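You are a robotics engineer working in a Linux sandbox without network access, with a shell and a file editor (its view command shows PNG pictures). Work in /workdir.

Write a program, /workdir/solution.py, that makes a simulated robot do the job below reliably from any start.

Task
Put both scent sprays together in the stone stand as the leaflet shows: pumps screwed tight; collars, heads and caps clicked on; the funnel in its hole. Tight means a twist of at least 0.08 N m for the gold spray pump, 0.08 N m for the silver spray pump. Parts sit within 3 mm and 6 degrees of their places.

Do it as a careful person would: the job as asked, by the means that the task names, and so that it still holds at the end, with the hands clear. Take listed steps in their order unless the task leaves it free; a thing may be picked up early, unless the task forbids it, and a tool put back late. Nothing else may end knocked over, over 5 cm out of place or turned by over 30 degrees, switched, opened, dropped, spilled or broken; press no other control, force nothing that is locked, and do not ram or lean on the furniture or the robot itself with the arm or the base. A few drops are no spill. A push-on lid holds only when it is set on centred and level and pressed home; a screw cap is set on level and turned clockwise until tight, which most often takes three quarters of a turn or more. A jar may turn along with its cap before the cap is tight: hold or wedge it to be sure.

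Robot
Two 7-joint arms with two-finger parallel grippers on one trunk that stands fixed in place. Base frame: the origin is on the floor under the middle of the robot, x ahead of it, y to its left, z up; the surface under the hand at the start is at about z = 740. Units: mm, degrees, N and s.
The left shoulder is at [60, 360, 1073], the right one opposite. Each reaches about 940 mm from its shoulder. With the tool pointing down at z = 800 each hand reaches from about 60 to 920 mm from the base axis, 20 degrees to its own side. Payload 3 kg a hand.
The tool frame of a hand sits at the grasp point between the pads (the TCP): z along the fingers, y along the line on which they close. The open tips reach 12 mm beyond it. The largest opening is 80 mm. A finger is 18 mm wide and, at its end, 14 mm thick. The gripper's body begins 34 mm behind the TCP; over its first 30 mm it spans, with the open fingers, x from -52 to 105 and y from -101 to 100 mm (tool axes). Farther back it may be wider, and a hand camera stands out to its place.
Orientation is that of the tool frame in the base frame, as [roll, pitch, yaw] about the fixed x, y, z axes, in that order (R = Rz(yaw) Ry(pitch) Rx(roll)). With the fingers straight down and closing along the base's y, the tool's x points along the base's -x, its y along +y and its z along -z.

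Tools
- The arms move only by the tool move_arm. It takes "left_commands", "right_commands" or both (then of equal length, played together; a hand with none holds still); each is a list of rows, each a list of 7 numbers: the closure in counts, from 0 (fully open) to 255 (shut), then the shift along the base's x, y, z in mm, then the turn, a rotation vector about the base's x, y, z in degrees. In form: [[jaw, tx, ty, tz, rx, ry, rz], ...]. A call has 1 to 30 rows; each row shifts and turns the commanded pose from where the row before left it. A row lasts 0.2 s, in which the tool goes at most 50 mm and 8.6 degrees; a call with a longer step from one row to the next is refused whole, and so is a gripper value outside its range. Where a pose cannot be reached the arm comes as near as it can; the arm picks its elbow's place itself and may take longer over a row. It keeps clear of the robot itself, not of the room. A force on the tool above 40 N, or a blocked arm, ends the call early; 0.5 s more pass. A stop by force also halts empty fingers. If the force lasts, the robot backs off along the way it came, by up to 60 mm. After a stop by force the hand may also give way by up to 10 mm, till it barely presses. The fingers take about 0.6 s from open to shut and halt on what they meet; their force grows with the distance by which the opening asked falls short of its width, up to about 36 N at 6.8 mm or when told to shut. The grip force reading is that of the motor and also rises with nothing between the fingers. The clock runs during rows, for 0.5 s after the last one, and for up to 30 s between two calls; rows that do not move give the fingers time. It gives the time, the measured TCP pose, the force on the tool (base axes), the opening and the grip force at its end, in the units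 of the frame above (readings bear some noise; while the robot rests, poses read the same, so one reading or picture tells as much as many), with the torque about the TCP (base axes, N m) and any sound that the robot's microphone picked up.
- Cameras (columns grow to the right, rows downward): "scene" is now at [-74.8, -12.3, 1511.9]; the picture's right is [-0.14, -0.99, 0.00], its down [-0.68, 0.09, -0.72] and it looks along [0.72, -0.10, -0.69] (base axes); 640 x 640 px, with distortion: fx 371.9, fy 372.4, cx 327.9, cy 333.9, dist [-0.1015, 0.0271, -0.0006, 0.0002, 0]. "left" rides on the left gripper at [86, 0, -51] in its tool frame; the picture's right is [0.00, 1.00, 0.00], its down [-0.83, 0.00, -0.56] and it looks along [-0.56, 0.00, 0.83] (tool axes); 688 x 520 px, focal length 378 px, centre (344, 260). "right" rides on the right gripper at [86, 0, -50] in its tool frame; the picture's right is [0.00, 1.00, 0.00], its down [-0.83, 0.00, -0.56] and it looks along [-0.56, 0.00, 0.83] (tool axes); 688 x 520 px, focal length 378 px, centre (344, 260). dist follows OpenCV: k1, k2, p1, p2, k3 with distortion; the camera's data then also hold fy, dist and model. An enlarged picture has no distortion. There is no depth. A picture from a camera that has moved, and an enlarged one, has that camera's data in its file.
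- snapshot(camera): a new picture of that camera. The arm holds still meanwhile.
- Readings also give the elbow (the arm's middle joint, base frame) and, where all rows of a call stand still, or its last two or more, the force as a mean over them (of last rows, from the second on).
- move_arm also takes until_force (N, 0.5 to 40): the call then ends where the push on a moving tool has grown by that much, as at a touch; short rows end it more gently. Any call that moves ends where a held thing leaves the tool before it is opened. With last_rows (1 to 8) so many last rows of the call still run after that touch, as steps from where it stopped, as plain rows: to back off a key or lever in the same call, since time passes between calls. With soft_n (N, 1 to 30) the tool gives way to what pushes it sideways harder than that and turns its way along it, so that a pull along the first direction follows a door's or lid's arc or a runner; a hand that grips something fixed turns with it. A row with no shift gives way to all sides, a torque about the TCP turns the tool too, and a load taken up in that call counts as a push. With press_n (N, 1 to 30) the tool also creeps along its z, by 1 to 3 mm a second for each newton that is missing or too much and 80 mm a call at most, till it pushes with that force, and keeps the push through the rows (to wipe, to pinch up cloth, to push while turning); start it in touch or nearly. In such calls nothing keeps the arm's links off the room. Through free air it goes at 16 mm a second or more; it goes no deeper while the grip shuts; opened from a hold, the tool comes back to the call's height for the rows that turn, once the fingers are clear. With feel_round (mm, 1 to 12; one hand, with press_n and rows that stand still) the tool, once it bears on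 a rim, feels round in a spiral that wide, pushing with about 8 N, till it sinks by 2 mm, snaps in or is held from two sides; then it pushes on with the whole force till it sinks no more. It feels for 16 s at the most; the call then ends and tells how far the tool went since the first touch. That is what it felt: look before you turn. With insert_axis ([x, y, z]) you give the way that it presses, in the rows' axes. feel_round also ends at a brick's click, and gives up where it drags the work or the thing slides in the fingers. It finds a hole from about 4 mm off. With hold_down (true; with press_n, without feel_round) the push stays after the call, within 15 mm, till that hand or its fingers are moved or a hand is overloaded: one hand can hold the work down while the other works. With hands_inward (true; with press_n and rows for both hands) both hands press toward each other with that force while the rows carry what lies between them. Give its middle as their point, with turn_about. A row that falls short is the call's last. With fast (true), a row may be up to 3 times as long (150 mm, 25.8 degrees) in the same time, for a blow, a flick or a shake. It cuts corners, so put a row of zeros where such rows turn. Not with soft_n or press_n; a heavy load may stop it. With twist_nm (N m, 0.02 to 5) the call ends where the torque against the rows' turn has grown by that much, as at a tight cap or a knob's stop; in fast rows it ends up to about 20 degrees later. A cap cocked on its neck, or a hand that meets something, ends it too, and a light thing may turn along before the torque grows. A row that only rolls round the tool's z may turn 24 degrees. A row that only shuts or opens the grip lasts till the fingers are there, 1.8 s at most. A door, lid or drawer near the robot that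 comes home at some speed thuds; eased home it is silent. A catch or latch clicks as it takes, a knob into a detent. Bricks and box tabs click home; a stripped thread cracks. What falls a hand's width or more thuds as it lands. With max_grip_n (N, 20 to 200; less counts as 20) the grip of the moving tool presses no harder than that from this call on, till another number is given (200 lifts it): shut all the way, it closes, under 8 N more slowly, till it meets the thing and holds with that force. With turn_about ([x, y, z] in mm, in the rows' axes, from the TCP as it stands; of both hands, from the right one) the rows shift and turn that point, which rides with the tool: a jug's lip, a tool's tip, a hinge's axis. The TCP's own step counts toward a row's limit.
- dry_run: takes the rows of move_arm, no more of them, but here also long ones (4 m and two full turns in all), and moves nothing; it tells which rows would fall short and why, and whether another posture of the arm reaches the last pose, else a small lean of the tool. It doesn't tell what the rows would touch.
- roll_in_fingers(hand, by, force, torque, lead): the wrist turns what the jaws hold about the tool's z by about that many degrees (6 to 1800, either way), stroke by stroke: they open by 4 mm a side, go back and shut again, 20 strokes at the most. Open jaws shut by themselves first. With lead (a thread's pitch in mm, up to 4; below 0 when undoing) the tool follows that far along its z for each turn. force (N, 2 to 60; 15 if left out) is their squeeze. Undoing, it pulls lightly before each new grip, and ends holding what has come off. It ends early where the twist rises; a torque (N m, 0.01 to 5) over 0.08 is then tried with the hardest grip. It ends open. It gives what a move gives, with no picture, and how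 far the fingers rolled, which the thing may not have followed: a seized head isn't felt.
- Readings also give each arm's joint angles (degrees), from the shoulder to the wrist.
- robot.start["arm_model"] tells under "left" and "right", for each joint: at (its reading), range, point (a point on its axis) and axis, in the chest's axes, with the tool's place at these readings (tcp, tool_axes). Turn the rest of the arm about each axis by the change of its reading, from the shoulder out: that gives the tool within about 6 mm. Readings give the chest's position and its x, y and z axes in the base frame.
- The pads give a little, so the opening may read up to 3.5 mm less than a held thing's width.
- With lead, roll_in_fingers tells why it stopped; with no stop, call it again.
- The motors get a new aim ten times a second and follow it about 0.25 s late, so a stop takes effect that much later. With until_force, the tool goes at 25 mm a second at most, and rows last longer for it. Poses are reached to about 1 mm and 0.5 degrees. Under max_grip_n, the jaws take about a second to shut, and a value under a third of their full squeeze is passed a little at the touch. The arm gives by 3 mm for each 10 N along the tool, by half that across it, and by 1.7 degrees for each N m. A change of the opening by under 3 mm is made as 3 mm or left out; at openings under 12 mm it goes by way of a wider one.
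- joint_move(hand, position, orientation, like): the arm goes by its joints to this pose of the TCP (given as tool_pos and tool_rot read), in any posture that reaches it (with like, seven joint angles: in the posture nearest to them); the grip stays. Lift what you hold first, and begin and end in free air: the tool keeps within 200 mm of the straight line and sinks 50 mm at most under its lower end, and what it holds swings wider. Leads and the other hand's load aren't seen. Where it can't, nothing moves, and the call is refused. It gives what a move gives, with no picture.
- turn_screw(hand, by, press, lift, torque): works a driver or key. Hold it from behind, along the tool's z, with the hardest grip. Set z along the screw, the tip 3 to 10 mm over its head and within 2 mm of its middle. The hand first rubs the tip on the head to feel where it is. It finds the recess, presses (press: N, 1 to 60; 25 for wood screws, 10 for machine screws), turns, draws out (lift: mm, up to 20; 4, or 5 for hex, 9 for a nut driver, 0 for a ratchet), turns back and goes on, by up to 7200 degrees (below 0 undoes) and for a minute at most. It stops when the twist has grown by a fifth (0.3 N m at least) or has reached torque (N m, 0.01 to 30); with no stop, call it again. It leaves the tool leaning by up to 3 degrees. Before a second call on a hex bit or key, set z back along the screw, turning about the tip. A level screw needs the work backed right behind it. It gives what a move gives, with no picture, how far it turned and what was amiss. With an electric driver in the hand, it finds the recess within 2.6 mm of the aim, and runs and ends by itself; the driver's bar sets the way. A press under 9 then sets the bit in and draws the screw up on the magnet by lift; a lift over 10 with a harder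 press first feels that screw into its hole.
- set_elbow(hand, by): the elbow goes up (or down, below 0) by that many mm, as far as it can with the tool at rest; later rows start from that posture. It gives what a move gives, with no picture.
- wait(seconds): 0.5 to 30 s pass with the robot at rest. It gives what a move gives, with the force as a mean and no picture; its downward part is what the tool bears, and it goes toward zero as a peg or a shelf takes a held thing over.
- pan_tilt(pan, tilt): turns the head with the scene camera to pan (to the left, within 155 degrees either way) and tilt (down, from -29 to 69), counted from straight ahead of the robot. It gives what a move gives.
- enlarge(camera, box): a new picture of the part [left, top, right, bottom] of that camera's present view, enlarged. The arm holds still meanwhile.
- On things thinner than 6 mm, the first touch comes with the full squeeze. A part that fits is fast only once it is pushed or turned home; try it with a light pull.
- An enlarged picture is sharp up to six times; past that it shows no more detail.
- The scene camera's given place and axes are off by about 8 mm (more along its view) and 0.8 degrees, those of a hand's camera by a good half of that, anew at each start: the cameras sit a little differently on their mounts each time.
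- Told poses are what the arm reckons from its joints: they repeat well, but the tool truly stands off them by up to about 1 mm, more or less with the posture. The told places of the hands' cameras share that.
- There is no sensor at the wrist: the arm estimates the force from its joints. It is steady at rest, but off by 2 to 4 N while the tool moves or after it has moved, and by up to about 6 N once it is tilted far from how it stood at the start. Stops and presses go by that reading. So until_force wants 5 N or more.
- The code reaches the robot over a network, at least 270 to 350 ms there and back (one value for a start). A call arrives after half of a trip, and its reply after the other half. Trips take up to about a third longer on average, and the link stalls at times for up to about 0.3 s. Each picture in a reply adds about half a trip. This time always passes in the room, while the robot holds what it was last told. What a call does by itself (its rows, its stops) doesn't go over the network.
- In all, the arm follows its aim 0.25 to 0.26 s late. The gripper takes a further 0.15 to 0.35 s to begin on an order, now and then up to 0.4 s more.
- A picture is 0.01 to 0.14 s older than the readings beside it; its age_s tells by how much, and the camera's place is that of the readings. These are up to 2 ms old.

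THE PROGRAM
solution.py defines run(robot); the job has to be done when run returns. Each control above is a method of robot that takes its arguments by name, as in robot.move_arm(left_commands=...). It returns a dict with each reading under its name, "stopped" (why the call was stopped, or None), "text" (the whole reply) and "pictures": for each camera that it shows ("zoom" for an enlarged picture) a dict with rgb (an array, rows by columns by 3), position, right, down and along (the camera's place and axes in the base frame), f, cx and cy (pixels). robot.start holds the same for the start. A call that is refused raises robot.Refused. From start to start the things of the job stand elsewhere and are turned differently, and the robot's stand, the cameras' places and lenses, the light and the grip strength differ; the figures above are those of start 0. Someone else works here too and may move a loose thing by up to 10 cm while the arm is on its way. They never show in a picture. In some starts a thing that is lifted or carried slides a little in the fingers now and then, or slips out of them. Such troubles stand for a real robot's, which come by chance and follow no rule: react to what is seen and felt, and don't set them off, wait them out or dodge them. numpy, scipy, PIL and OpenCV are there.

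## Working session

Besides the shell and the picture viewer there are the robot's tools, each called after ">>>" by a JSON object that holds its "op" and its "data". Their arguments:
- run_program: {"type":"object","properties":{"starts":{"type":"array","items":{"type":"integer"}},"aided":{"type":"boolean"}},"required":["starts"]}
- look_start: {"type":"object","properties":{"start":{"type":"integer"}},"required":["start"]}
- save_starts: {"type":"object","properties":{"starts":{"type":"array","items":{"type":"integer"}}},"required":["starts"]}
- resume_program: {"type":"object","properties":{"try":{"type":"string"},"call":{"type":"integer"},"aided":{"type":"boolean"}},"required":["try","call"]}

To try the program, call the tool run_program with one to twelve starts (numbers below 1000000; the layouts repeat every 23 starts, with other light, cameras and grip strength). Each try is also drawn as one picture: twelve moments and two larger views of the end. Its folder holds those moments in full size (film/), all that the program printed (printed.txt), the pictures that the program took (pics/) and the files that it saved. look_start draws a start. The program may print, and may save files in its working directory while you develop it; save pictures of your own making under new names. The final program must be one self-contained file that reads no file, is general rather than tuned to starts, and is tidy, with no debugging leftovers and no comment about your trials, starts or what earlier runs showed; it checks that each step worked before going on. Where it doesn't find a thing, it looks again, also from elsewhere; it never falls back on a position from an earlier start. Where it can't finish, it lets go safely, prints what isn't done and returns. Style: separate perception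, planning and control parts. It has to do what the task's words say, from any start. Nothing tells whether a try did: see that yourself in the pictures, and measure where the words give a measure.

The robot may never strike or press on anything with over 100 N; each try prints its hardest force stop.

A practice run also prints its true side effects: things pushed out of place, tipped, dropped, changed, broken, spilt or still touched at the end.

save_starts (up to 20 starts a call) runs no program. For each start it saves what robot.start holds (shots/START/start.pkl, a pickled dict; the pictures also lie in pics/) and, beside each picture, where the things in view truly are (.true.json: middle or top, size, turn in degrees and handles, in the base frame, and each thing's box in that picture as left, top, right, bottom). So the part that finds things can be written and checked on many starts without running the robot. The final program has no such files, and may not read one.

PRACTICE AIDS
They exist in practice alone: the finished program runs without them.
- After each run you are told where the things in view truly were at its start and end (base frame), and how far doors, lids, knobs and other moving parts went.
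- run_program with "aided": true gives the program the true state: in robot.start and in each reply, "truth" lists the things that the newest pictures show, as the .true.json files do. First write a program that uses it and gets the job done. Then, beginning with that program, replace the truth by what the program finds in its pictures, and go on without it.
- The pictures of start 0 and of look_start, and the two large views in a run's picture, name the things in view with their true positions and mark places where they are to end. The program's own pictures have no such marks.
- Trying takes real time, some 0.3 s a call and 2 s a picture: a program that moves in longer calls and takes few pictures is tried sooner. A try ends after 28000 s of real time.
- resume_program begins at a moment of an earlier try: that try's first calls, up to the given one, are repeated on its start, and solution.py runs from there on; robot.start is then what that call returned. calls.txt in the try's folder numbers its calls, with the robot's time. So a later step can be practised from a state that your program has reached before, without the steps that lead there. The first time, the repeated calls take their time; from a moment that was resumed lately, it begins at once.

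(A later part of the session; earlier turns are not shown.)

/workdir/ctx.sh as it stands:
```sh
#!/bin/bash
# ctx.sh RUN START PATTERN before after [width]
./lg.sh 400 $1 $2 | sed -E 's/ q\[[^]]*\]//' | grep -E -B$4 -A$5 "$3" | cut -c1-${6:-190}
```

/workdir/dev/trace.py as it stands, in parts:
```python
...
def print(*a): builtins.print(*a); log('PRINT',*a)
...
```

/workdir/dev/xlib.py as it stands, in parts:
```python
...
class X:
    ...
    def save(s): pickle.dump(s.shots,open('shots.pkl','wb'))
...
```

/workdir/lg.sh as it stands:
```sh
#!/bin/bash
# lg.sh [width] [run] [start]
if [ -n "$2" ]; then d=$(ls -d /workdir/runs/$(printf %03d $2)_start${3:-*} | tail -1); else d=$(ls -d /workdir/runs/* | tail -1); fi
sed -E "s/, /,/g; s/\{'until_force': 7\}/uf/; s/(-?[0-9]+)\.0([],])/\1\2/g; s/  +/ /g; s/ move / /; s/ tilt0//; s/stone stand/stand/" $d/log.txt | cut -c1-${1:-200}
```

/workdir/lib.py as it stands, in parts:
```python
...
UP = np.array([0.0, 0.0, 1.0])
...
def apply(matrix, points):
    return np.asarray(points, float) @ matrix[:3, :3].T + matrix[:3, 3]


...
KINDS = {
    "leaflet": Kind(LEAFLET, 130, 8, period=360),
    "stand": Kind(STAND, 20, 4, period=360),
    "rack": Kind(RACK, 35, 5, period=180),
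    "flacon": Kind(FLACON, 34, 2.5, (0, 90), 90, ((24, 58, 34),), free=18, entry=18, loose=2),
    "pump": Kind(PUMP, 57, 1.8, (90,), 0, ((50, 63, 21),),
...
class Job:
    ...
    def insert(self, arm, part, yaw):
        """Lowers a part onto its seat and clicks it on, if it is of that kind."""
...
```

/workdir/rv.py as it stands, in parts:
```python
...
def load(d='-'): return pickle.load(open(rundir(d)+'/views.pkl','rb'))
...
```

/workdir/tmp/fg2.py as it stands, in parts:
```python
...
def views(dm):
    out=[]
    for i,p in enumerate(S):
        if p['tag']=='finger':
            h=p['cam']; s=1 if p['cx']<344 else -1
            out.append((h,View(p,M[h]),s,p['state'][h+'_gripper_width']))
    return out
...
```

>>> {"op": "run_program", "data": {"starts": [7,8,9,10,12,13,14,15], "aided": true}}

```text
start 7: the program ran to its end; ended at 1047 s after 606 calls; force stops 0; side effects: none; picture: runs/027_start7/film.png
truly, at the start (base frame, mm): stone stand middle [508.0, 64.0, 753.0], turned 171.0 degrees; pink flacon middle [627.0, 188.0, 777.0], turned -7.0 degrees; blue flacon middle [769.0, 370.0, 777.0], turned 16.0 degrees; little funnel middle [785.0, -275.0, 800.0], turned -90.0 degrees; gold spray pump middle [673.0, 44.0, 751.0], turned 113.0 degrees; gold collar middle [711.0, 134.0, 747.0], turned 90.0 degrees; gold spray head middle [733.0, -21.0, 748.0], turned 132.0 degrees; red flacon cap middle [686.0, -157.0, 758.0], turned 78.0 degrees; silver spray pump middle [767.0, 53.0, 751.0], turned 62.0 degrees; silver collar middle [706.0, 340.0, 747.0], turned 144.0 degrees; silver spray head middle [590.0, -19.0, 748.0], turned -173.0 degrees; blue flacon cap middle [712.0, -71.0, 758.0], turned -123.0 degrees
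truly, at the end (base frame, mm): stone stand middle [509.0, 65.0, 753.0], turned 171.0 degrees; pink flacon middle [561.0, 56.0, 785.0], turned -9.0 degrees; blue flacon middle [492.0, 68.0, 785.0], turned 81.0 degrees; little funnel middle [440.0, 76.0, 768.0], turned -89.0 degrees; gold spray pump middle [561.0, 56.0, 798.0], turned 120.0 degrees; gold collar middle [561.0, 56.0, 818.0], turned 76.0 degrees; gold spray head middle [561.0, 56.0, 835.0], turned 147.0 degrees; red flacon cap middle [561.0, 56.0, 833.0], turned 154.0 degrees; silver spray pump middle [492.0, 68.0, 798.0], turned -106.0 degrees; silver collar middle [492.0, 68.0, 818.0], turned 117.0 degrees; silver spray head middle [492.0, 68.0, 835.0], turned -143.0 degrees; blue flacon cap middle [492.0, 68.0, 833.0], turned -122.0 degrees
Both sprays are put together.

start 8: the program ran to its end; ended at 1930 s after 1325 calls; force stops 0; side effects: none; picture: runs/027_start8/film.png
truly, at the start (base frame, mm): stone stand middle [711.0, 71.0, 753.0], turned 171.0 degrees; pink flacon middle [596.0, 232.0, 777.0], turned 72.0 degrees; blue flacon middle [733.0, 296.0, 777.0], turned 102.0 degrees; little funnel middle [735.0, -225.0, 800.0], turned -90.0 degrees; gold spray pump middle [518.0, 71.0, 751.0], turned -146.0 degrees; gold collar middle [438.0, 232.0, 747.0], turned 109.0 degrees; gold spray head middle [518.0, 284.0, 748.0], turned 38.0 degrees; red flacon cap middle [626.0, -237.0, 758.0], turned 92.0 degrees; silver spray pump middle [567.0, -45.0, 751.0], turned -103.0 degrees; silver collar middle [790.0, 233.0, 747.0], turned -36.0 degrees; silver spray head middle [738.0, 164.0, 748.0], turned -110.0 degrees; blue flacon cap middle [780.0, -71.0, 758.0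], turned -5.0 degrees
truly, at the end (base frame, mm): stone stand middle [712.0, 72.0, 753.0], turned 171.0 degrees; pink flacon middle [764.0, 64.0, 785.0], turned -9.0 degrees; blue flacon middle [695.0, 75.0, 785.0], turned 172.0 degrees; little funnel middle [735.0, -225.0, 800.0], turned -90.0 degrees; gold spray pump middle [764.0, 64.0, 803.0], turned -97.0 degrees; gold collar middle [438.0, 232.0, 747.0], turned 109.0 degrees; gold spray head middle [518.0, 284.0, 748.0], turned 38.0 degrees; red flacon cap middle [626.0, -237.0, 758.0], turned 92.0 degrees; silver spray pump middle [567.0, -45.0, 751.0], turned -103.0 degrees; silver collar middle [790.0, 233.0, 747.0], turned -36.0 degrees; silver spray head middle [738.0, 164.0, 748.0], turned -110.0 degrees; blue flacon cap middle [780.0, -71.0, 758.0], turned -5.0 degrees
gold pump: its seat isn't where it was
pink flacon: its seat isn't where it was
pink flacon: it keeps lying otherwise than planned
pink flacon: its seat isn't where it was
pink flacon: it keeps lying otherwise than planned
pink flacon: it keeps lying otherwise than planned
gold pump: the gold pump isn't where it was
gold pump: it or its seat isn't found
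gold pump: it or its seat isn't found
gold pump: it or its seat isn't found
gold pump: it or its seat isn't found
gold pump: it or its seat isn't found
gold pump: it or its seat isn't found
gold pump: it or its seat isn't found
gold pump: it or its seat isn't found
gold pump: it or its seat isn't found
gold pump: it or its seat isn't found
gold pump: it or its seat isn't found
gold pump: it or its seat isn't found
Not done: gold pump, silver pump, gold collar, silver collar, gold head, silver head, red cap, blue cap, funnel

start 9: the program ran to its end; ended at 1118 s after 614 calls; force stops 0; side effects: none; picture: runs/027_start9/film.png
truly, at the start (base frame, mm): stone stand middle [719.0, 164.0, 753.0], turned 25.0 degrees; pink flacon middle [714.0, 43.0, 777.0], turned -74.0 degrees; blue flacon middle [671.0, 349.0, 777.0], turned 81.0 degrees; little funnel middle [785.0, -275.0, 800.0], turned -90.0 degrees; gold spray pump middle [705.0, -147.0, 751.0], turned 111.0 degrees; gold collar middle [748.0, 339.0, 747.0], turned -106.0 degrees; gold spray head middle [600.0, -72.0, 748.0], turned 13.0 degrees; red flacon cap middle [702.0, -56.0, 758.0], turned 8.0 degrees; silver spray pump middle [767.0, -83.0, 751.0], turned -107.0 degrees; silver collar middle [537.0, 135.0, 747.0], turned -3.0 degrees; silver spray head middle [619.0, 1.0, 748.0], turned 12.0 degrees; blue flacon cap middle [546.0, -334.0, 758.0], turned 153.0 degrees; scent spray leaflet middle [968.0, 58.0, 873.0], turned -87.0 degrees
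truly, at the end (base frame, mm): stone stand middle [719.0, 164.0, 753.0], turned 25.0 degrees; pink flacon middle [672.0, 142.0, 785.0], turned -65.0 degrees; blue flacon middle [736.0, 171.0, 785.0], turned -64.0 degrees; little funnel middle [782.0, 193.0, 768.0], turned -159.0 degrees; gold collar middle [672.0, 142.0, 818.0], turned -121.0 degrees; red flacon cap middle [672.0, 142.0, 833.0], turned -5.0 degrees; silver collar middle [736.0, 171.0, 818.0], turned -4.0 degrees; blue flacon cap middle [736.0, 171.0, 833.0], turned 108.0 degrees
Both sprays are put together.

start 10: the program ran to its end; ended at 1152 s after 554 calls; force stops 0; side effects: none; picture: runs/027_start10/film.png
truly, at the start (base frame, mm): stone stand middle [621.0, 208.0, 753.0], turned 0.0 degrees; pink flacon middle [676.0, 298.0, 777.0], turned -126.0 degrees; blue flacon middle [446.0, 204.0, 777.0], turned 56.0 degrees; little funnel middle [735.0, -175.0, 800.0], turned -90.0 degrees; gold spray pump middle [456.0, -28.0, 751.0], turned 147.0 degrees; gold collar middle [753.0, 331.0, 747.0], turned -120.0 degrees; gold spray head middle [564.0, -197.0, 748.0], turned 128.0 degrees; red flacon cap middle [657.0, -196.0, 758.0], turned -97.0 degrees; silver spray pump middle [635.0, -117.0, 751.0], turned -57.0 degrees; silver collar middle [709.0, 414.0, 747.0], turned -167.0 degrees; silver spray head middle [632.0, 24.0, 748.0], turned -111.0 degrees; blue flacon cap middle [693.0, 98.0, 758.0], turned -158.0 degrees; scent spray leaflet middle [938.0, 42.0, 873.0], turned -81.0 degrees
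truly, at the end (base frame, mm): stone stand middle [621.0, 207.0, 753.0], turned 0.0 degrees; pink flacon middle [570.0, 208.0, 785.0], turned -180.0 degrees; blue flacon middle [640.0, 207.0, 785.0], turned 90.0 degrees; little funnel middle [691.0, 207.0, 768.0], turned 118.0 degrees; gold collar middle [570.0, 208.0, 818.0], turned -135.0 degrees; red flacon cap middle [570.0, 208.0, 833.0], turned -140.0 degrees; blue flacon cap middle [640.0, 207.0, 833.0], turned -157.0 degrees
red cap: the red cap isn't where it was
Both sprays are put together.

start 12: the program ran to its end; ended at 1340 s after 669 calls; force stops 0; side effects: none; picture: runs/027_start12/film.png
truly, at the start (base frame, mm): stone stand middle [692.0, -50.0, 753.0], turned 2.0 degrees; pink flacon middle [731.0, 39.0, 777.0], turned 179.0 degrees; blue flacon middle [809.0, 138.0, 777.0], turned 59.0 degrees; little funnel middle [735.0, -275.0, 800.0], turned -90.0 degrees; gold spray pump middle [678.0, 105.0, 751.0], turned -81.0 degrees; gold collar middle [732.0, 142.0, 747.0], turned -157.0 degrees; gold spray head middle [647.0, 212.0, 748.0], turned 33.0 degrees; red flacon cap middle [523.0, 34.0, 758.0], turned 21.0 degrees; silver spray pump middle [783.0, -178.0, 751.0], turned 132.0 degrees; silver collar middle [656.0, 427.0, 747.0], turned -91.0 degrees; silver spray head middle [535.0, 83.0, 748.0], turned -9.0 degrees; blue flacon cap middle [908.0, -170.0, 758.0], turned 95.0 degrees
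truly, at the end (base frame, mm): stone stand middle [694.0, -51.0, 753.0], turned 1.0 degrees; pink flacon middle [642.0, -53.0, 785.0], turned 91.0 degrees; blue flacon middle [712.0, -50.0, 785.0], turned 1.0 degrees; little funnel middle [764.0, -50.0, 768.0], turned 136.0 degrees; gold spray pump middle [642.0, -53.0, 798.0], turned 179.0 degrees; gold collar middle [642.0, -53.0, 818.0], turned -178.0 degrees; gold spray head middle [642.0, -53.0, 836.0], turned 29.0 degrees; red flacon cap middle [642.0, -53.0, 833.0], turned 3.0 degrees; silver spray pump middle [712.0, -50.0, 798.0], turned -73.0 degrees; silver collar middle [712.0, -50.0, 818.0], turned -91.0 degrees; blue flacon cap middle [712.0, -50.0, 833.0], turned 169.0 degrees
gold pump: it isn't between the fingers
Both sprays are put together.

start 13: the program ran to its end; ended at 964 s after 512 calls; force stops 0; side effects: none; picture: runs/027_start13/film.png
truly, at the start (base frame, mm): stone stand middle [709.0, -14.0, 753.0], turned -141.0 degrees; pink flacon middle [855.0, 323.0, 777.0], turned -125.0 degrees; blue flacon middle [663.0, 202.0, 777.0], turned 172.0 degrees; little funnel middle [735.0, -275.0, 800.0], turned -90.0 degrees; gold spray pump middle [566.0, -345.0, 751.0], turned 68.0 degrees; gold collar middle [675.0, 265.0, 747.0], turned 164.0 degrees; gold spray head middle [802.0, 111.0, 748.0], turned 40.0 degrees; red flacon cap middle [490.0, -168.0, 758.0], turned 35.0 degrees; silver spray pump middle [537.0, 116.0, 751.0], turned -75.0 degrees; silver collar middle [581.0, 214.0, 747.0], turned 28.0 degrees; silver spray head middle [820.0, 272.0, 748.0], turned 22.0 degrees; blue flacon cap middle [492.0, 10.0, 758.0], turned -90.0 degrees
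truly, at the end (base frame, mm): stone stand middle [710.0, -14.0, 753.0], turned -141.0 degrees; pink flacon middle [750.0, 20.0, 785.0], turned -141.0 degrees; blue flacon middle [696.0, -25.0, 785.0], turned 129.0 degrees; little funnel middle [656.0, -58.0, 768.0], turned -29.0 degrees; gold collar middle [750.0, 20.0, 818.0], turned 180.0 degrees; red flacon cap middle [750.0, 20.0, 833.0], turned 81.0 degrees; silver spray pump middle [696.0, -25.0, 798.0], turned -45.0 degrees; silver collar middle [696.0, -25.0, 818.0], turned 56.0 degrees; silver spray head middle [696.0, -25.0, 835.0], turned -9.0 degrees; blue flacon cap middle [696.0, -25.0, 833.0], turned -15.0 degrees
Both sprays are put together.

start 14: the program ran to its end; ended at 1455 s after 702 calls; force stops 1, the hardest at 40 N; side effects: none; picture: runs/027_start14/film.png
truly, at the start (base frame, mm): stone stand middle [633.0, 63.0, 753.0], turned -171.0 degrees; pink flacon middle [684.0, 333.0, 777.0], turned 98.0 degrees; blue flacon middle [910.0, 430.0, 777.0], turned 28.0 degrees; little funnel middle [785.0, -125.0, 800.0], turned -90.0 degrees; gold spray pump middle [808.0, 265.0, 751.0], turned 52.0 degrees; gold collar middle [592.0, 262.0, 747.0], turned -132.0 degrees; gold spray head middle [533.0, 268.0, 748.0], turned -129.0 degrees; red flacon cap middle [496.0, -14.0, 758.0], turned -73.0 degrees; silver spray pump middle [653.0, -75.0, 751.0], turned 93.0 degrees; silver collar middle [476.0, 356.0, 747.0], turned -125.0 degrees; silver spray head middle [688.0, -121.0, 748.0], turned -89.0 degrees; blue flacon cap middle [706.0, -40.0, 758.0], turned 48.0 degrees
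truly, at the end (base frame, mm): stone stand middle [634.0, 63.0, 753.0], turned -171.0 degrees; pink flacon middle [686.0, 71.0, 785.0], turned 99.0 degrees; blue flacon middle [617.0, 60.0, 785.0], turned 9.0 degrees; little funnel middle [565.0, 53.0, 768.0], turned -105.0 degrees; gold spray pump middle [686.0, 71.0, 798.0], turned -91.0 degrees; gold collar middle [686.0, 71.0, 818.0], turned -151.0 degrees; gold spray head middle [686.0, 71.0, 835.0], turned -146.0 degrees; red flacon cap middle [686.0, 71.0, 833.0], turned -59.0 degrees; silver spray pump middle [617.0, 60.0, 798.0], turned -30.0 degrees; silver collar middle [617.0, 60.0, 818.0], turned -169.0 degrees; silver spray head middle [617.0, 60.0, 836.0], turned -36.0 degrees; blue flacon cap middle [617.0, 60.0, 833.0], turned 45.0 degrees
pink flacon: it slipped out of the fingers
Both sprays are put together.

start 15: the program ran to its end; ended at 1045 s after 623 calls; force stops 1, the hardest at 40 N; side effects: none; picture: runs/027_start15/film.png
truly, at the start (base frame, mm): stone stand middle [764.0, 240.0, 753.0], turned 90.0 degrees; pink flacon middle [563.0, 348.0, 777.0], turned -98.0 degrees; blue flacon middle [815.0, 404.0, 777.0], turned -58.0 degrees; little funnel middle [785.0, -125.0, 800.0], turned -90.0 degrees; gold spray pump middle [675.0, 94.0, 751.0], turned -139.0 degrees; gold collar middle [444.0, 286.0, 747.0], turned -139.0 degrees; gold spray head middle [668.0, -190.0, 748.0], turned 115.0 degrees; red flacon cap middle [599.0, 165.0, 758.0], turned 57.0 degrees; silver spray pump middle [676.0, 181.0, 751.0], turned 52.0 degrees; silver collar middle [642.0, 263.0, 747.0], turned -79.0 degrees; silver spray head middle [670.0, 312.0, 748.0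], turned 138.0 degrees; blue flacon cap middle [506.0, 114.0, 758.0], turned 155.0 degrees
truly, at the end (base frame, mm): stone stand middle [762.0, 240.0, 753.0], turned 91.0 degrees; pink flacon middle [764.0, 188.0, 785.0], turned 1.0 degrees; blue flacon middle [762.0, 258.0, 785.0], turned -179.0 degrees; little funnel middle [761.0, 310.0, 768.0], turned -106.0 degrees; gold collar middle [764.0, 188.0, 818.0], turned 104.0 degrees; red flacon cap middle [764.0, 188.0, 833.0], turned 149.0 degrees; silver collar middle [762.0, 258.0, 818.0], turned -62.0 degrees; blue flacon cap middle [762.0, 258.0, 833.0], turned 165.0 degrees
red cap: it slipped out of the fingers
Both sprays are put together.
```

```bash
cd /workdir && ./ctx.sh 27 8 "PRINT gold pump: its seat" 16 0 170 | head -18; echo; ./lg.sh 170 27 8 | sed -E 's/ q\[[^]]*\]//' | awk '/PRINT gold pump: its seat/{p=1} p' | grep -vE "^ \[" | head -50
```

```text
== line_up left gold pump -90.0 23 0.5
 [192] l 11x j255 [-0.1,-0.2,-41.8,0.3,0.1,-0.4] uf -> [763.4,69.2,843.9] F[-1.7,0,3.6] w20.1 
 held gold pump v53 s0.65 True o[49.41 0.02 34.1 ] slant 60.1 spin 0.0 T[763,64] [780,853] tilt1 
 seat v53 s0.47 [0.5 0.45 0.47 0.45] True goal [763.58 65.51 761.47] miss [-0.25 -1.03 22.59] lean 0.2 
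 [194] l 1x j255 [0.1,0.6,0.2,-0.2,-0.1,-0.2] uf -> [763.5,70.4,844.2] F[-1.1,-0.5,3.5] w20.1 
 held gold pump v54 s0.65 True o[49.41 0.03 34.11] slant 60.1 spin 0.0 T[763,65] [780,853] 
 seat v54 s0.47 [0.49 0.48 0.45 0.47] True goal [763.73 65.04 762.36] miss [-0.22 0.1 22.03] lean 0.3 
 [197] l 16x j255 [0,0,-23.5,0,0,0] uf -> [764.3,70.2,835.9] F[-3.3,-0.4,3.1] w20.1 STOP UF 
 [199] l 5x j255 [0,0,0,0,0,0] {'press_n': 8} -> [763.9,70,830.4] F[-0.7,-0.4,5.6] w20.1 
 [216] l 8x j255 [0,0,0,0,0,0] {'press_n': 10,'feel_round': 2.5} -> [766.2,69.4,829.5] F[-6.8,3.3,10.2] w20.1 {'the left tool went since the first touch': [2.3,-0.7,-1]}
 [220] l 15x j255 [0,0,56.7,0,0,0] -> [766.8,67.8,882.9] F[-1.6,0.4,1.4] w20.1 
== line_up left gold pump -90.0 64 1.0
 [221] l 2x j255 [-3.1,2.2,3.3,0,-0.1,0.9] uf -> [763.5,69.7,885.8] F[-1.8,-2.4,1.6] w20.1 
 held gold pump v55 s0.43 True o[52.81 -0.8 29.56] slant 62.1 spin 0.0 T[762,64] [823,896] tilt1 
 seat v55 s0.20 [0.28 0.28 0.2 0.2 ] False goal [763.73 65.04 762.36] miss [-1.09 5.36 62.93] lean 2.1 
 [223] l 1x j255 [0,0,11.1,0,0,0] -> [763.2,69.8,896.8] F[-2.1,-0.9,0.9] w20.1 
PRINT gold pump: its seat isn't where it was

PRINT gold pump: its seat isn't where it was
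== set_down left gold pump
 recog v57 ['stand'] a7251 -> 0.52 stone stand [713.5,74.2,740.4] lean 0.0 hd 172.0 T[712,72] [740,766] 
 GONE silver collar v63 
 recog v65 ['silver collar'] a749 -> 0.61 silver collar [789.8,236.9,740.1] lean 0.0 hd -0.0 T[790,233] [740,755] 
 recog v70 ['pink flacon'] a1861 -> 0.60 pink flacon [414.7,92.5,757.3] lean 90.6 hd -69.0 T[426,56] [740,774] tilt90 
== approach pink flacon 
plan pink flacon: left stopover slant 90.0 o[36.75 0. 2.2 ] c0.5 start [427.8 58.2 759.1 -69. -0.6] end [ 359.3 -82.7 759.2 -105. 0. ] (1.0s)
 recog v72 ['pink flacon'] a2124 -> 0.75 pink flacon [413.7,88.9,756.6] lean 89.6 hd -69.1 T[426,56] [740,774] tilt90 
 track pink flacon v73 s0.74 moved 0.11 [413.6,89,756.5] lean 89.4 hd -69.0 T[426,56] [740,774] tilt90 
 track pink flacon v74 s0.70 moved 1.12 [414.2,88,757] lean 89.8 hd -69.0 T[426,56] [740,774] tilt90 
 taken o[36.28 0.15 1.91] 
== set_down left pink flacon 
== approach pink flacon 
plan pink flacon: left seat slant 45.0 o[35. 0. 37.2] c0.0 start [ 356.6 -97.5 758.9 -105.2 -45.8] end [765.2 68.5 799.4 -98. 45. ] 
 GONE gold pump v75 
 recog v76 ['pink flacon'] a2877 -> 0.59 pink flacon [370.7,-46,757.7] lean 90.5 hd -104.9 T[361,-81] [740,774] tilt90 
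 recog v77 ['gold pump'] a155 -> 0.47 gold pump [365.2,-66.3,749.8] lean 88.8 hd -104.7 T[356,-98] [745,769] tilt90 
 track pink flacon v78 s0.62 moved 0.2 [370.6,-46.1,756.9] lean 89.4 hd -105.0 T[361,-81] [740,774] tilt90 
 track pink flacon v79 s0.75 moved 0.56 [370.2,-46.5,756.1] lean 87.9 hd -104.9 T[361,-81] [740,774] tilt90 
 track pink flacon v80 s0.73 moved 0.19 [370.2,-46.4,756] lean 87.5 hd -104.9 T[361,-81] [740,774] tilt90 
 taken o[35.04 -0.01 37.27] 
== deliver left pink flacon
plan pink flacon: left seat slant 44.7 o[35.04 -0.01 37.27] c0.0 start None end [765.1 68.2 799.5 -97.8 44.7] 
 track stand v81 s0.57 moved 6.24 [709,69.8,741.2] lean 0.0 hd 172.5 T[712,72] [740,766] 
 held pink flacon v82 s0.73 True o[35.37 0.08 37.08] slant 44.4 spin -0.1 T[765,67] [832,907] tilt2 
plan pink flacon: left seat slant 44.4 o[35.37 0.08 37.08] c0.0 start None end [760.6 63.7 800.4 -97.4 44.4] 
 track stand v83 s0.65 moved 3.67 [711.9,71.9,742.1] lean 0.0 hd 171.4 T[712,72] [740,766] 
 held pink flacon v84 s0.74 True o[35.75 0.09 36.73] slant 45.3 spin -0.1 T[760,62] [784,860] tilt3 
== line_up left pink flacon -97.5 21 0.5
 held pink flacon v85 s0.72 True o[36.19 0.09 36.58] slant 45.3 spin -0.0 T[763,64] [768,843] tilt2 
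 seat v85 s0.17 [0.21 0.26 0.15 0.17] False goal [763.32 64.12 750.13] miss [ 0.59 0.49 21.92] lean 0.4 
PRINT pink flacon: its seat isn't where it was
== set_down left pink flacon
 recog v87 ['stand'] a10792 -> 0.64 stone stand [712.8,73,740.5] lean 0.0 hd 171.8 T[712,72] [740,766] 
plan pink flacon: left stopover slant 45.3 o[36.19 0.09 36.58] c0.0 start None end [ 500.2 120.5 791.5 -120. 45.3] 
== approach pink flacon 
plan pink flacon: left seat slant -7.5 o[-6.46 0. 51.28] c0.0 start [ 499.5 121.1 794.6 -119.8 -7.4] end [ 763.9 65.7 800.1 -188.2 -7.5] 
 recog v89 ['pink flacon'] a2767 -> 0.63 pink flacon [506.1,131.5,756.2] lean 88.9 hd 59.7 T[525,164] [740,774] tilt90 
 track pink flacon v90 s0.65 moved 0.02 [506.1,131.4,756.2] lean 88.9 hd 59.7 T[525,164] [740,774] tilt90 
plan pink flacon: left seat slant -60.0 o[-42.87 0. 26.95] c0.0 start [ 531.6 175.1 759.1 -120.3 28.9] end [764.5 67.5 799.1 81.8 -60. ] 
 GONE gold pump v91 
 recog v92 ['pink flacon'] a2162 -> 0.70 pink flacon [536.3,182.4,757.1] lean 89.4 hd -120.2 T[525,164] [740,774] tilt90 
 track pink flacon v93 s0.70 moved 1.08 [536.8,183.3,757.3] lean 89.3 hd -120.1 T[525,164] [740,774] tilt90 
plan pink flacon: left seat slant 45.0 o[35. 0. 37.2] c0.0 start [ 511.2 139.2 759.5 -120.1 -44.3] end [764.4 67.2 799.5 -98.2 45. ] 
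 recog v95 ['pink flacon'] a2632 -> 0.64 pink flacon [507.1,130.9,756.9] lean 89.9 hd 59.6 T[525,164] [740,774] tilt90 
 recog v96 ['gold pump'] a74 -> 0.47 gold pump [517.8,148.1,750.4] lean 89.8 hd 60.0 T[535,179] [745,769] tilt90 
 track pink flacon v97 s0.67 moved 0.06 [507,130.9,757.1] lean 90.3 hd 59.6 T[525,164] [740,774] tilt90 
plan pink flacon: left seat slant -60.0 o[-42.87 0. 26.95] c0.0 start [ 532.7 174.6 758.7 -120.4 30.3] end [764.5 67.5 799.1 81.8 -60. ] 
 recog v99 ['pink flacon'] a1996 -> 0.72 pink flacon [536.8,181.9,757.3] lean 89.6 hd -122.2 T[525,164] [740,774] tilt90 
```

```bash
cd /workdir && for s in 14 15; do ./ctx.sh 27 $s "passed its limit" 7 4 200; echo; done
```

```text
 [78] l 16x j55 [-0.3,0.1,-60.6,-0,0.1,-0.4] uf -> [909.5,430.8,777.1] F[-1.5,0.3,3.6] w63.0 
 track blue flacon v21 s0.78 moved 0.6 [910.7,430,740.2] lean 0.0 hd 28.3 T[910,430] [740,814] 
 [80] l 1x j255 [0,0,0,0,0,0] -> [909.8,431.1,777.2] F[0.4,0,4.6] w46.4 
 taken o[17.42 -0. 32.7 ] 
== set_down left blue flacon 
 [83] l 6x j255 [0,0,89.5,0,0,0] -> [909.3,430.7,864.6] F[0.4,0.3,-1.1] w46.4 
 [87] l 16x j255 [-528.5,-349.9,2.1,0,-0.2,-104.8] -> [381.1,80,867.2] F[0,-0.7,-1.6] w46.4 
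 [94] l 30x j255 [0,0,-88.6,0,0,0] uf -> [381.8,80.8,778.3] F[0.1,-0.8,-1.2] w46.4 STOP the force on the tool passed its limit at 40 N (the readings are from after the stop) 
 [96] l 1x j75 [0,0,0,0,0,0] -> [381.4,80.7,778.3] F[-0.3,-0.6,-0.5] w56.4 
 [98] l 8x j75 [0,0,57,0,0,0] -> [380.8,80.7,835] F[-2.5,-1.2,-0.5] w56.4 
 [100] l 1x j255 [0,0,0,0,0,0] -> [381.2,80.6,835] F[-2.4,-1.1,-0.3] w0.0 
 [102] l 1x j75 [0,0,0,0,0,0] -> [381.2,80.6,835] F[-2.5,-1.1,-0.3] w56.8 

 [668] l 12x j0 [-92.3,-447.1,-0.4,-10.4,-10.8,0.1] -> [669.6,-189.8,864.1] F[-1.8,0.4,0.3] w79.8 
 recog v100 ['gold head'] a262 -> 0.77 gold head [668.5,-190.9,739.9] lean 0.0 hd -1.3 T[668,-190] [740,756] 
 track gold head v101 s0.77 moved 0.16 [668.5,-190.7,740] lean 0.0 hd -2.7 T[668,-190] [740,756] 
 [671] l 1x j163 [0,0,0,0,0,0] -> [669.6,-189.7,864.1] F[-2.4,-0.8,0.4] w28.4 
 [673] l 5x j163 [-1.7,-0.4,-86.1,-0.1,0.1,-0.2] -> [668.3,-191,778.7] F[-3.2,0.4,1] w28.4 
 [675] l 7x j163 [-0.4,0.9,-24.1,-0.1,-0,0.3] uf -> [667.5,-190,755.1] F[-3.6,1.4,4.2] w28.4 
 track gold head v102 s0.67 moved 3.81 [671.6,-192.9,740.2] lean 0.0 hd -5.1 T[668,-190] [740,756] 
 [677] l 2x j163 [3.5,-2.3,-0.2,0.1,0,-0.1] uf -> [668.8,-190.3,755.2] F[-2.1,1.6,2.2] w28.5 STOP the force on the tool passed its limit at 40 N (the readings are from after the stop) 
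 track gold head v103 s0.67 moved 0.38 [671.3,-192.7,740.4] lean 0.0 hd -6.1 T[668,-190] [740,756] 
 [679] l 1x j255 [0,0,0,0,0,0] -> [668.8,-190.3,755.2] F[-2.4,1.3,1.1] w12.9 
 taken o[ 2.47 0.01 15.03] 
== deliver left gold head
```

```bash
cd /workdir && export OMP_NUM_THREADS=1; grep -h calib runs/027_start8/log.txt runs/027_start15/log.txt; ./lg.sh 170 27 15 | grep -E "plan gold head|recog.*(rack|funnel)|held gold head" | head -8; ./lg.sh 150 27 8 | grep -vE "^ \[" | grep -B8 -A6 "PRINT gold pump: the gold"; python3 rv.py 27:8 50,52,54,55 4 420; cp tmp/m.png tmp/m1.png; python3 rv.py 27:15 100,101,102,103 4 420; python3 -c "
from PIL import Image
a,b=Image.open('tmp/m1.png'),Image.open('tmp/m.png'); c=Image.new('RGB',(a.width,a.height+b.height)); c.paste(a,(0,0)); c.paste(b,(0,a.height)); c.save('tmp/m.png')"
```

```text
calib 0.73 [ 5.35 -1.15 -6.06] [-0.15  0.03  0.39] 
calib 0.74 [-1.77 -2.02 -1.49] [ 0.33 -0.12 -0.41] 
calib 0.78 [ 3.91 -8.54  1.19] [ 0.13 -0.5  -0.71] 
calib 0.69 [-1.26 -1.62  1.13] [-0.17  0.51 -0.26] 
 recog v6 ['rack'] a13194 -> 0.73 rack [788.4,-70.1,740.2] lean 0.0 hd 90.0 
 recog v9 ['silver pump','silver collar','funnel'] a612 -> 0.64 silver collar [644.4,263.9,740] lean 0.0 hd 0.5 T[642,263] [740,755] (1.2s)
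 recog v10 ['silver pump','silver head','funnel'] a426 -> 0.51 silver pump [700.8,210,750.3] lean 89.7 hd -128.1 T[676,181] [740,761] tilt90 (1.3s)
 recog v11 ['funnel'] a731 -> 0.70 funnel [787.1,-124.4,782.5] lean 0.0 hd -0.2 T[785,-125] [782,818] 
plan gold head: left seat slant 22.5 o[ 4.83 0. 13.86] c1.0 start [ 669.7 -189.4 754.5 -45. 22.5] end [766.2 189.7 842. -45. 22.5] 
plan gold head: left seat slant 22.5 o[ 4.83 0. 13.86] c1.0 start [ 669.7 -189.4 754.5 -45. 22.5] end [763.6 187.6 842.2 -45. 22.5] 
plan gold head: left seat slant 22.6 o[ 2.47 0.01 15.03] c0.0 start None end [761.7 189.4 842.4 -45. 22.6] 
 held gold head v105 s0.63 True o[ 5.64 -0. 13.02] slant 27.2 spin 0.0 T[761,190] [851,867] 
 seat v148 s0.75 [0.73 0.7 0.7 0.75] True goal [762.63 63.64 747.64] miss [ 0.16 -0.87 21.06] lean 1.2 
 held pink flacon v149 s0.64 True o[41.34 1.14 43.93] slant 45.0 spin -0.5 T[764,63] [768,843] tilt1 
 seat v149 s0.75 [0.73 0.7 0.7 0.75] True goal [762.24 64.01 747.39] miss [ 0.19 -0.1 20.93] lean 1.2 
== inspect right pink flacon
 seat v150 s0.74 [0.72 0.72 0.72 0.74] True goal [762.69 63.55 747.32] miss [0.86 0.19 1.03] lean 1.1 
 seated pink flacon v150 s0.46 True [ 0.33 -0. 0.11] T[764,64] [748,822] 
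== approach gold pump 
plan gold pump: left seat slant -60.0 o[-55.01 0. 37.42] c2.1 start [ 496.6 103.8 755.4 -123.1 30. ] end [ 759.2 60.1 831.3 -135. -60. ] 
PRINT gold pump: the gold pump isn't where it was
 recog v158 ['gold pump'] a71 -> 0.21 gold pump [943,-600.2,750.6] lean 90.1 hd -8.6 T[764,64] [766,839] 
 recog v165 ['gold pump'] a360 -> 0.28 gold pump [896.2,-160.1,750.7] lean 90.2 hd 171.1 T[764,64] [766,839] 
 recog v170 ['gold pump'] a293 -> 0.16 gold pump [985.2,-611.3,750.3] lean 89.7 hd -172.8 T[764,64] [766,839] 
PRINT gold pump: it or its seat isn't found
 recog v178 ['gold pump'] a291 -> 0.17 gold pump [716.5,-593.6,750.3] lean 89.7 hd -166.5 T[764,64] [766,839] 
 recog v179 ['gold pump'] a81 -> 0.22 gold pump [942.2,-600.9,750.4] lean 89.9 hd -5.7 T[764,64] [766,839] 
```

View /workdir/tmp/m.png

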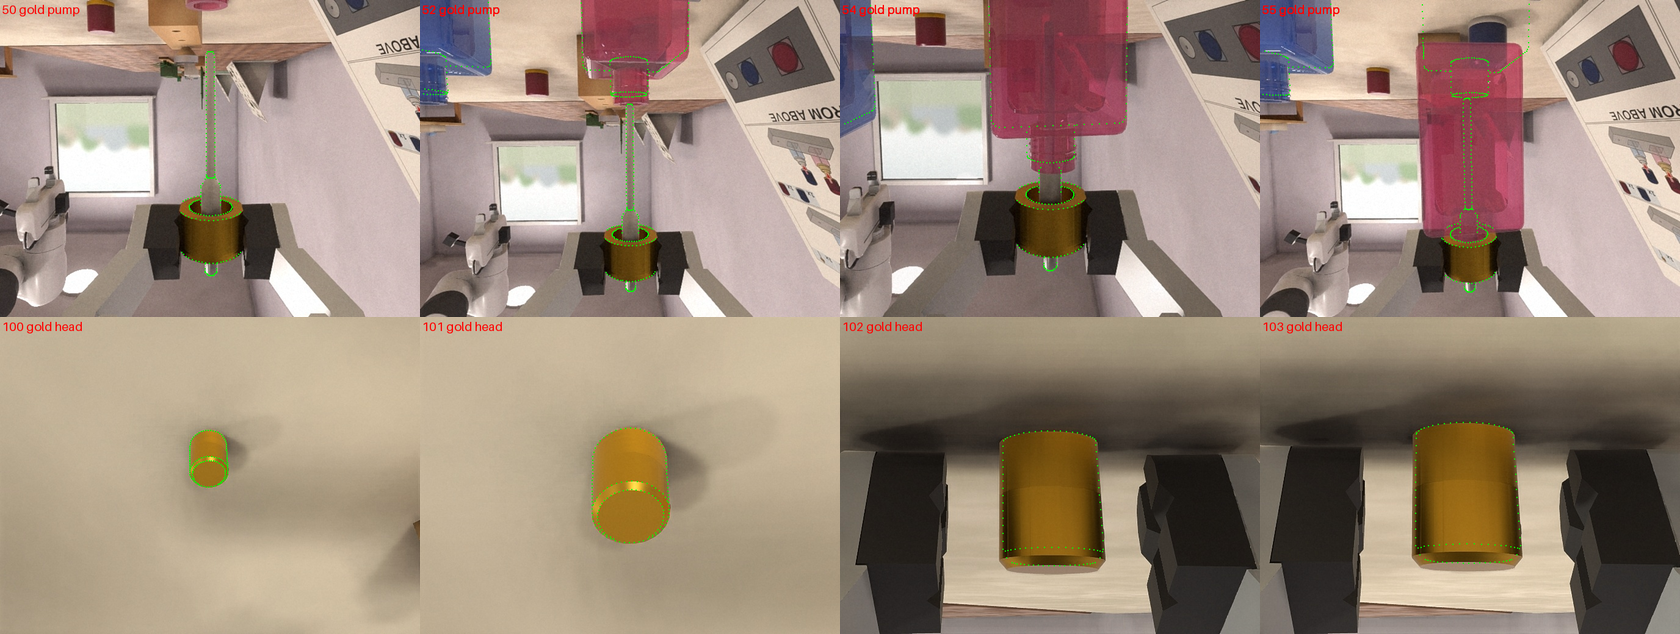

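```bash
cd /workdir && export OMP_NUM_THREADS=1; cat > tmp/d7.py <<'E'
import sys,time; sys.path.insert(0,'/workdir')
from rv import *
rows=[]
for d in sorted(glob.glob('runs/02[5-7]_*')):
    V=pickle.load(open(d+'/views.pkl','rb'))
    for k,r in enumerate(V):
        for n,P in r['fits']:
            if r['world'].get(n,(0,0))[1]==r['side'] and n in r['truth']:
                t=r['truth'][n]; sh=KINDS[n.split()[-1]].shape
                if t['tilt']>4: continue
                e=apply(P,sh.middle)-t['centre']; T=r['tool']; s=np.array([60,360 if r['side']=='left' else -360])
                o=T[:2,3]-s; R=np.linalg.norm(o); o/=R
                tilt=math.degrees(math.atan2(-T[2,0],-T[2,2]))
                if abs(e).max()<7: rows.append((d[5:],r['side'][0],n.split()[-1],R,tilt,e[:2]@o,e[2],T[:2,2]@o))
import collections
g=collections.defaultdict(list)
for r in rows: g[r[0],r[1]].append(r)
for k,v in g.items():
    h=collections.defaultdict(list)
    for r in v: h[r[2],int(round(r[4]/15)*15)].append(r)
    print(k[0][4:],k[1],f"R{np.mean([r[3] for r in v]):.0f}",' '.join(f"{a[:3]}{b}:{np.median([r[6] for r in w]):.1f}/{np.median([r[5] for r in w]):.1f}" for (a,b),w in h.items()))
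E
python3 tmp/d7.py
```

```text
start1 l R646 fla0:0.3/-0.2 fla15:0.0/0.0 pum45:0.5/-0.2 pum60:1.0/0.0 col15:0.7/-0.1 col0:0.7/-0.3 col-15:0.6/-0.1
start1 r R761 pum60:1.8/1.1
start2 l R491 fla0:1.1/1.7 fla15:1.0/-0.5 pum60:0.9/1.0 pum45:1.3/0.5 col0:1.7/1.1 hea0:1.6/1.1
start2 r R525 pum45:0.6/-0.6 cap15:0.7/-0.4 cap0:0.4/-0.7 fun-15:0.7/0.0
start3 l R522 fla0:0.3/1.3 fla15:0.5/-0.8 pum60:0.9/-0.3 pum45:1.1/-0.3 col0:1.5/0.2 col15:1.1/-0.3 hea0:1.1/0.3 hea15:1.7/-0.7
start3 r R653 cap-15:1.2/0.3 cap0:1.3/0.0 fun0:0.1/1.5 fun-15:0.5/1.8
start4 l R520 fla-15:1.0/1.3 fla0:0.3/0.6 pum60:0.8/0.2 col0:0.8/0.2 col15:1.7/-0.3 hea0:1.2/-0.3
start4 r R554 pum60:1.1/0.8 cap0:0.8/0.9 cap15:0.7/0.2 fun-15:0.5/0.4
start1 l R654 fla0:-0.4/0.4 fla15:0.4/0.6 fla-45:-1.8/0.5 pum60:1.0/-0.0 col0:0.4/-0.2 col15:0.3/-0.5 hea15:1.2/-0.2 cap0:0.9/-0.3
start1 r R726 pum45:1.5/0.8 hea0:2.0/1.0 fun30:2.1/0.4 fun15:1.9/1.2
start11 l R707 fla15:0.9/0.3 pum60:1.9/-0.2 col0:1.0/-0.3 col15:1.3/0.2 hea0:1.5/-0.2 cap15:1.7/-0.1
start11 r R773 cap15:1.1/0.2 fun15:1.2/0.9
start5 r R495 fla0:0.7/0.5 fla15:-0.1/0.7 pum-60:-0.3/0.4 cap-15:0.9/0.6 cap0:1.8/-0.2 fun-15:2.7/0.5
start5 l R598 fla0:-0.9/0.9 pum60:0.8/0.1 pum45:0.3/-0.1 col0:0.6/-0.1 hea0:0.3/-0.0 cap15:1.0/0.4 cap0:0.7/-0.7
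start6 l R628 fla15:0.8/0.5 pum60:0.8/-0.1 pum45:0.8/-0.3 pum-60:-0.1/-0.7 col0:1.4/0.3 col15:1.4/-0.2 hea0:1.3/-0.2 cap0:1.2/-0.0 cap15:1.6/0.2
start6 r R802 fun30:1.6/0.1
start10 l R576 fla-15:0.6/0.7 fla0:0.1/1.9 pum60:1.0/0.7 col0:1.1/0.6 col15:1.6/0.8 hea15:1.0/1.0 hea0:1.4/0.1 cap0:1.2/0.6 fun-30:1.1/1.2
start10 r R787 pum45:0.7/-0.2 cap15:1.6/0.1
start12 l R738 fla15:1.0/0.6 pum45:0.3/-0.1 col15:1.6/0.2 hea0:1.1/0.6
start12 r R698 pum60:1.8/0.2 pum45:0.9/0.1 hea0:1.1/-0.4 cap0:1.5/0.4 cap30:1.0/-0.4 fun-15:1.9/0.1
start13 l R756 fla30:-0.0/0.6 fla15:0.5/0.8 fla-15:-0.6/-0.8 fla0:-0.9/-0.8 col15:1.5/0.3 col0:0.9/0.7 hea15:0.9/0.0 cap15:1.2/-0.0
start13 r R715 pum-60:-1.0/-0.8 pum60:0.7/-0.2 fun-15:1.2/-0.7
start14 l R672 fla45:1.3/-0.1 fla0:-0.9/1.1 pum45:0.7/-0.3 pum60:1.0/-0.1 col0:0.6/0.2 col-15:0.5/-0.2 hea0:1.2/-0.5 cap0:0.5/-0.1
start14 r R683 pum-60:-0.5/-0.7 hea0:2.0/-0.1 cap15:1.1/0.2 cap0:0.9/0.6 fun-15:1.3/0.1
start15 l R714 fla15:1.4/0.5 pum60:1.6/0.3 pum45:1.0/-0.1 col-15:0.9/-0.3 col15:2.1/0.4 col0:2.1/0.4 hea30:0.9/0.7 hea0:1.7/0.1 cap45:1.7/0.0 cap0:1.5/0.3 fun30:1.8/0.1
start7 l R545 fla-15:0.2/1.9 fla0:0.6/1.1 pum60:0.6/-0.2 col15:1.1/0.5 col0:1.6/0.2 hea0:1.4/0.6
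start7 r R627 pum60:0.8/-0.2 cap0:1.2/0.3 cap15:0.9/0.3 fun-15:1.2/0.2
start8 l R749 fla15:1.0/0.9 pum60:3.4/0.2 fla45:3.4/0.1
start8 r R820 fla45:-0.3/-0.4
start9 l R679 fla0:-0.0/-0.9 fla15:0.6/1.2 pum45:0.3/0.2 col0:1.0/0.2 hea0:1.4/-0.1 cap15:1.2/0.1 fun30:1.3/0.6
start9 r R832 pum60:1.1/0.0 cap30:1.1/0.8
```

```bash
cd /workdir && export OMP_NUM_THREADS=1; cat > tmp/d8.py <<'E'
import sys,time; sys.path.insert(0,'/workdir')
from rv import *
import collections
g=collections.defaultdict(list)
for d in sorted(glob.glob('runs/02[5-7]_*')):
    V=pickle.load(open(d+'/views.pkl','rb'))
    for k,r in enumerate(V):
        for n,P in r['fits']:
            if r['world'].get(n,(0,0))[1]==r['side'] and n in r['truth']:
                t=r['truth'][n]; sh=KINDS[n.split()[-1]].shape
                if t['tilt']>4: continue
                e=apply(P,sh.middle)-t['centre']; T=r['tool']; s=np.array([60,360 if r['side']=='left' else -360])
                o=np.append(T[:2,3]-s,0); R=np.linalg.norm(o); o/=R
                if abs(e).max()<5: g[d,n,round(T[2,0]*4)].append((e,T[:3,:3],o,R))
A=[];b=[];K=['flacon','pump','collar','head','cap','funnel']
for (d,n,_),v in g.items():
    e=np.median([x[0] for x in v],0); _,Rm,o,R=v[len(v)//2]
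    k=np.zeros((3,2)); 
    if 'flacon' in n: k[2,0]=1
    if 'pump' in n: k[2,1]=1
    A.append(np.column_stack([Rm,UP,o,UP*(R-650)/100,k])); b.append(e)
A=np.vstack(A); b=np.concatenate(b); x=np.linalg.lstsq(A,b,rcond=None)[0]; res=b-A@x
se=np.sqrt(np.diag(np.linalg.inv(A.T@A)))*res.std()
for n,v,s in zip('dx dy dz cz radial sag fla pum'.split(),x,se): print(n,round(v,2),'+-',round(s,2),end='; ')
print(len(b)//3,res.reshape(-1,3).std(0))
E
python3 tmp/d8.py
```

```text
dx -0.78 +- 0.06; dy 0.08 +- 0.05; dz -0.47 +- 0.11; cz 0.68 +- 0.12; radial -0.15 +- 0.06; sag -0.02 +- 0.05; fla -0.83 +- 0.1; pum -0.55 +- 0.13; 186 [0.52 0.65 0.57]
```

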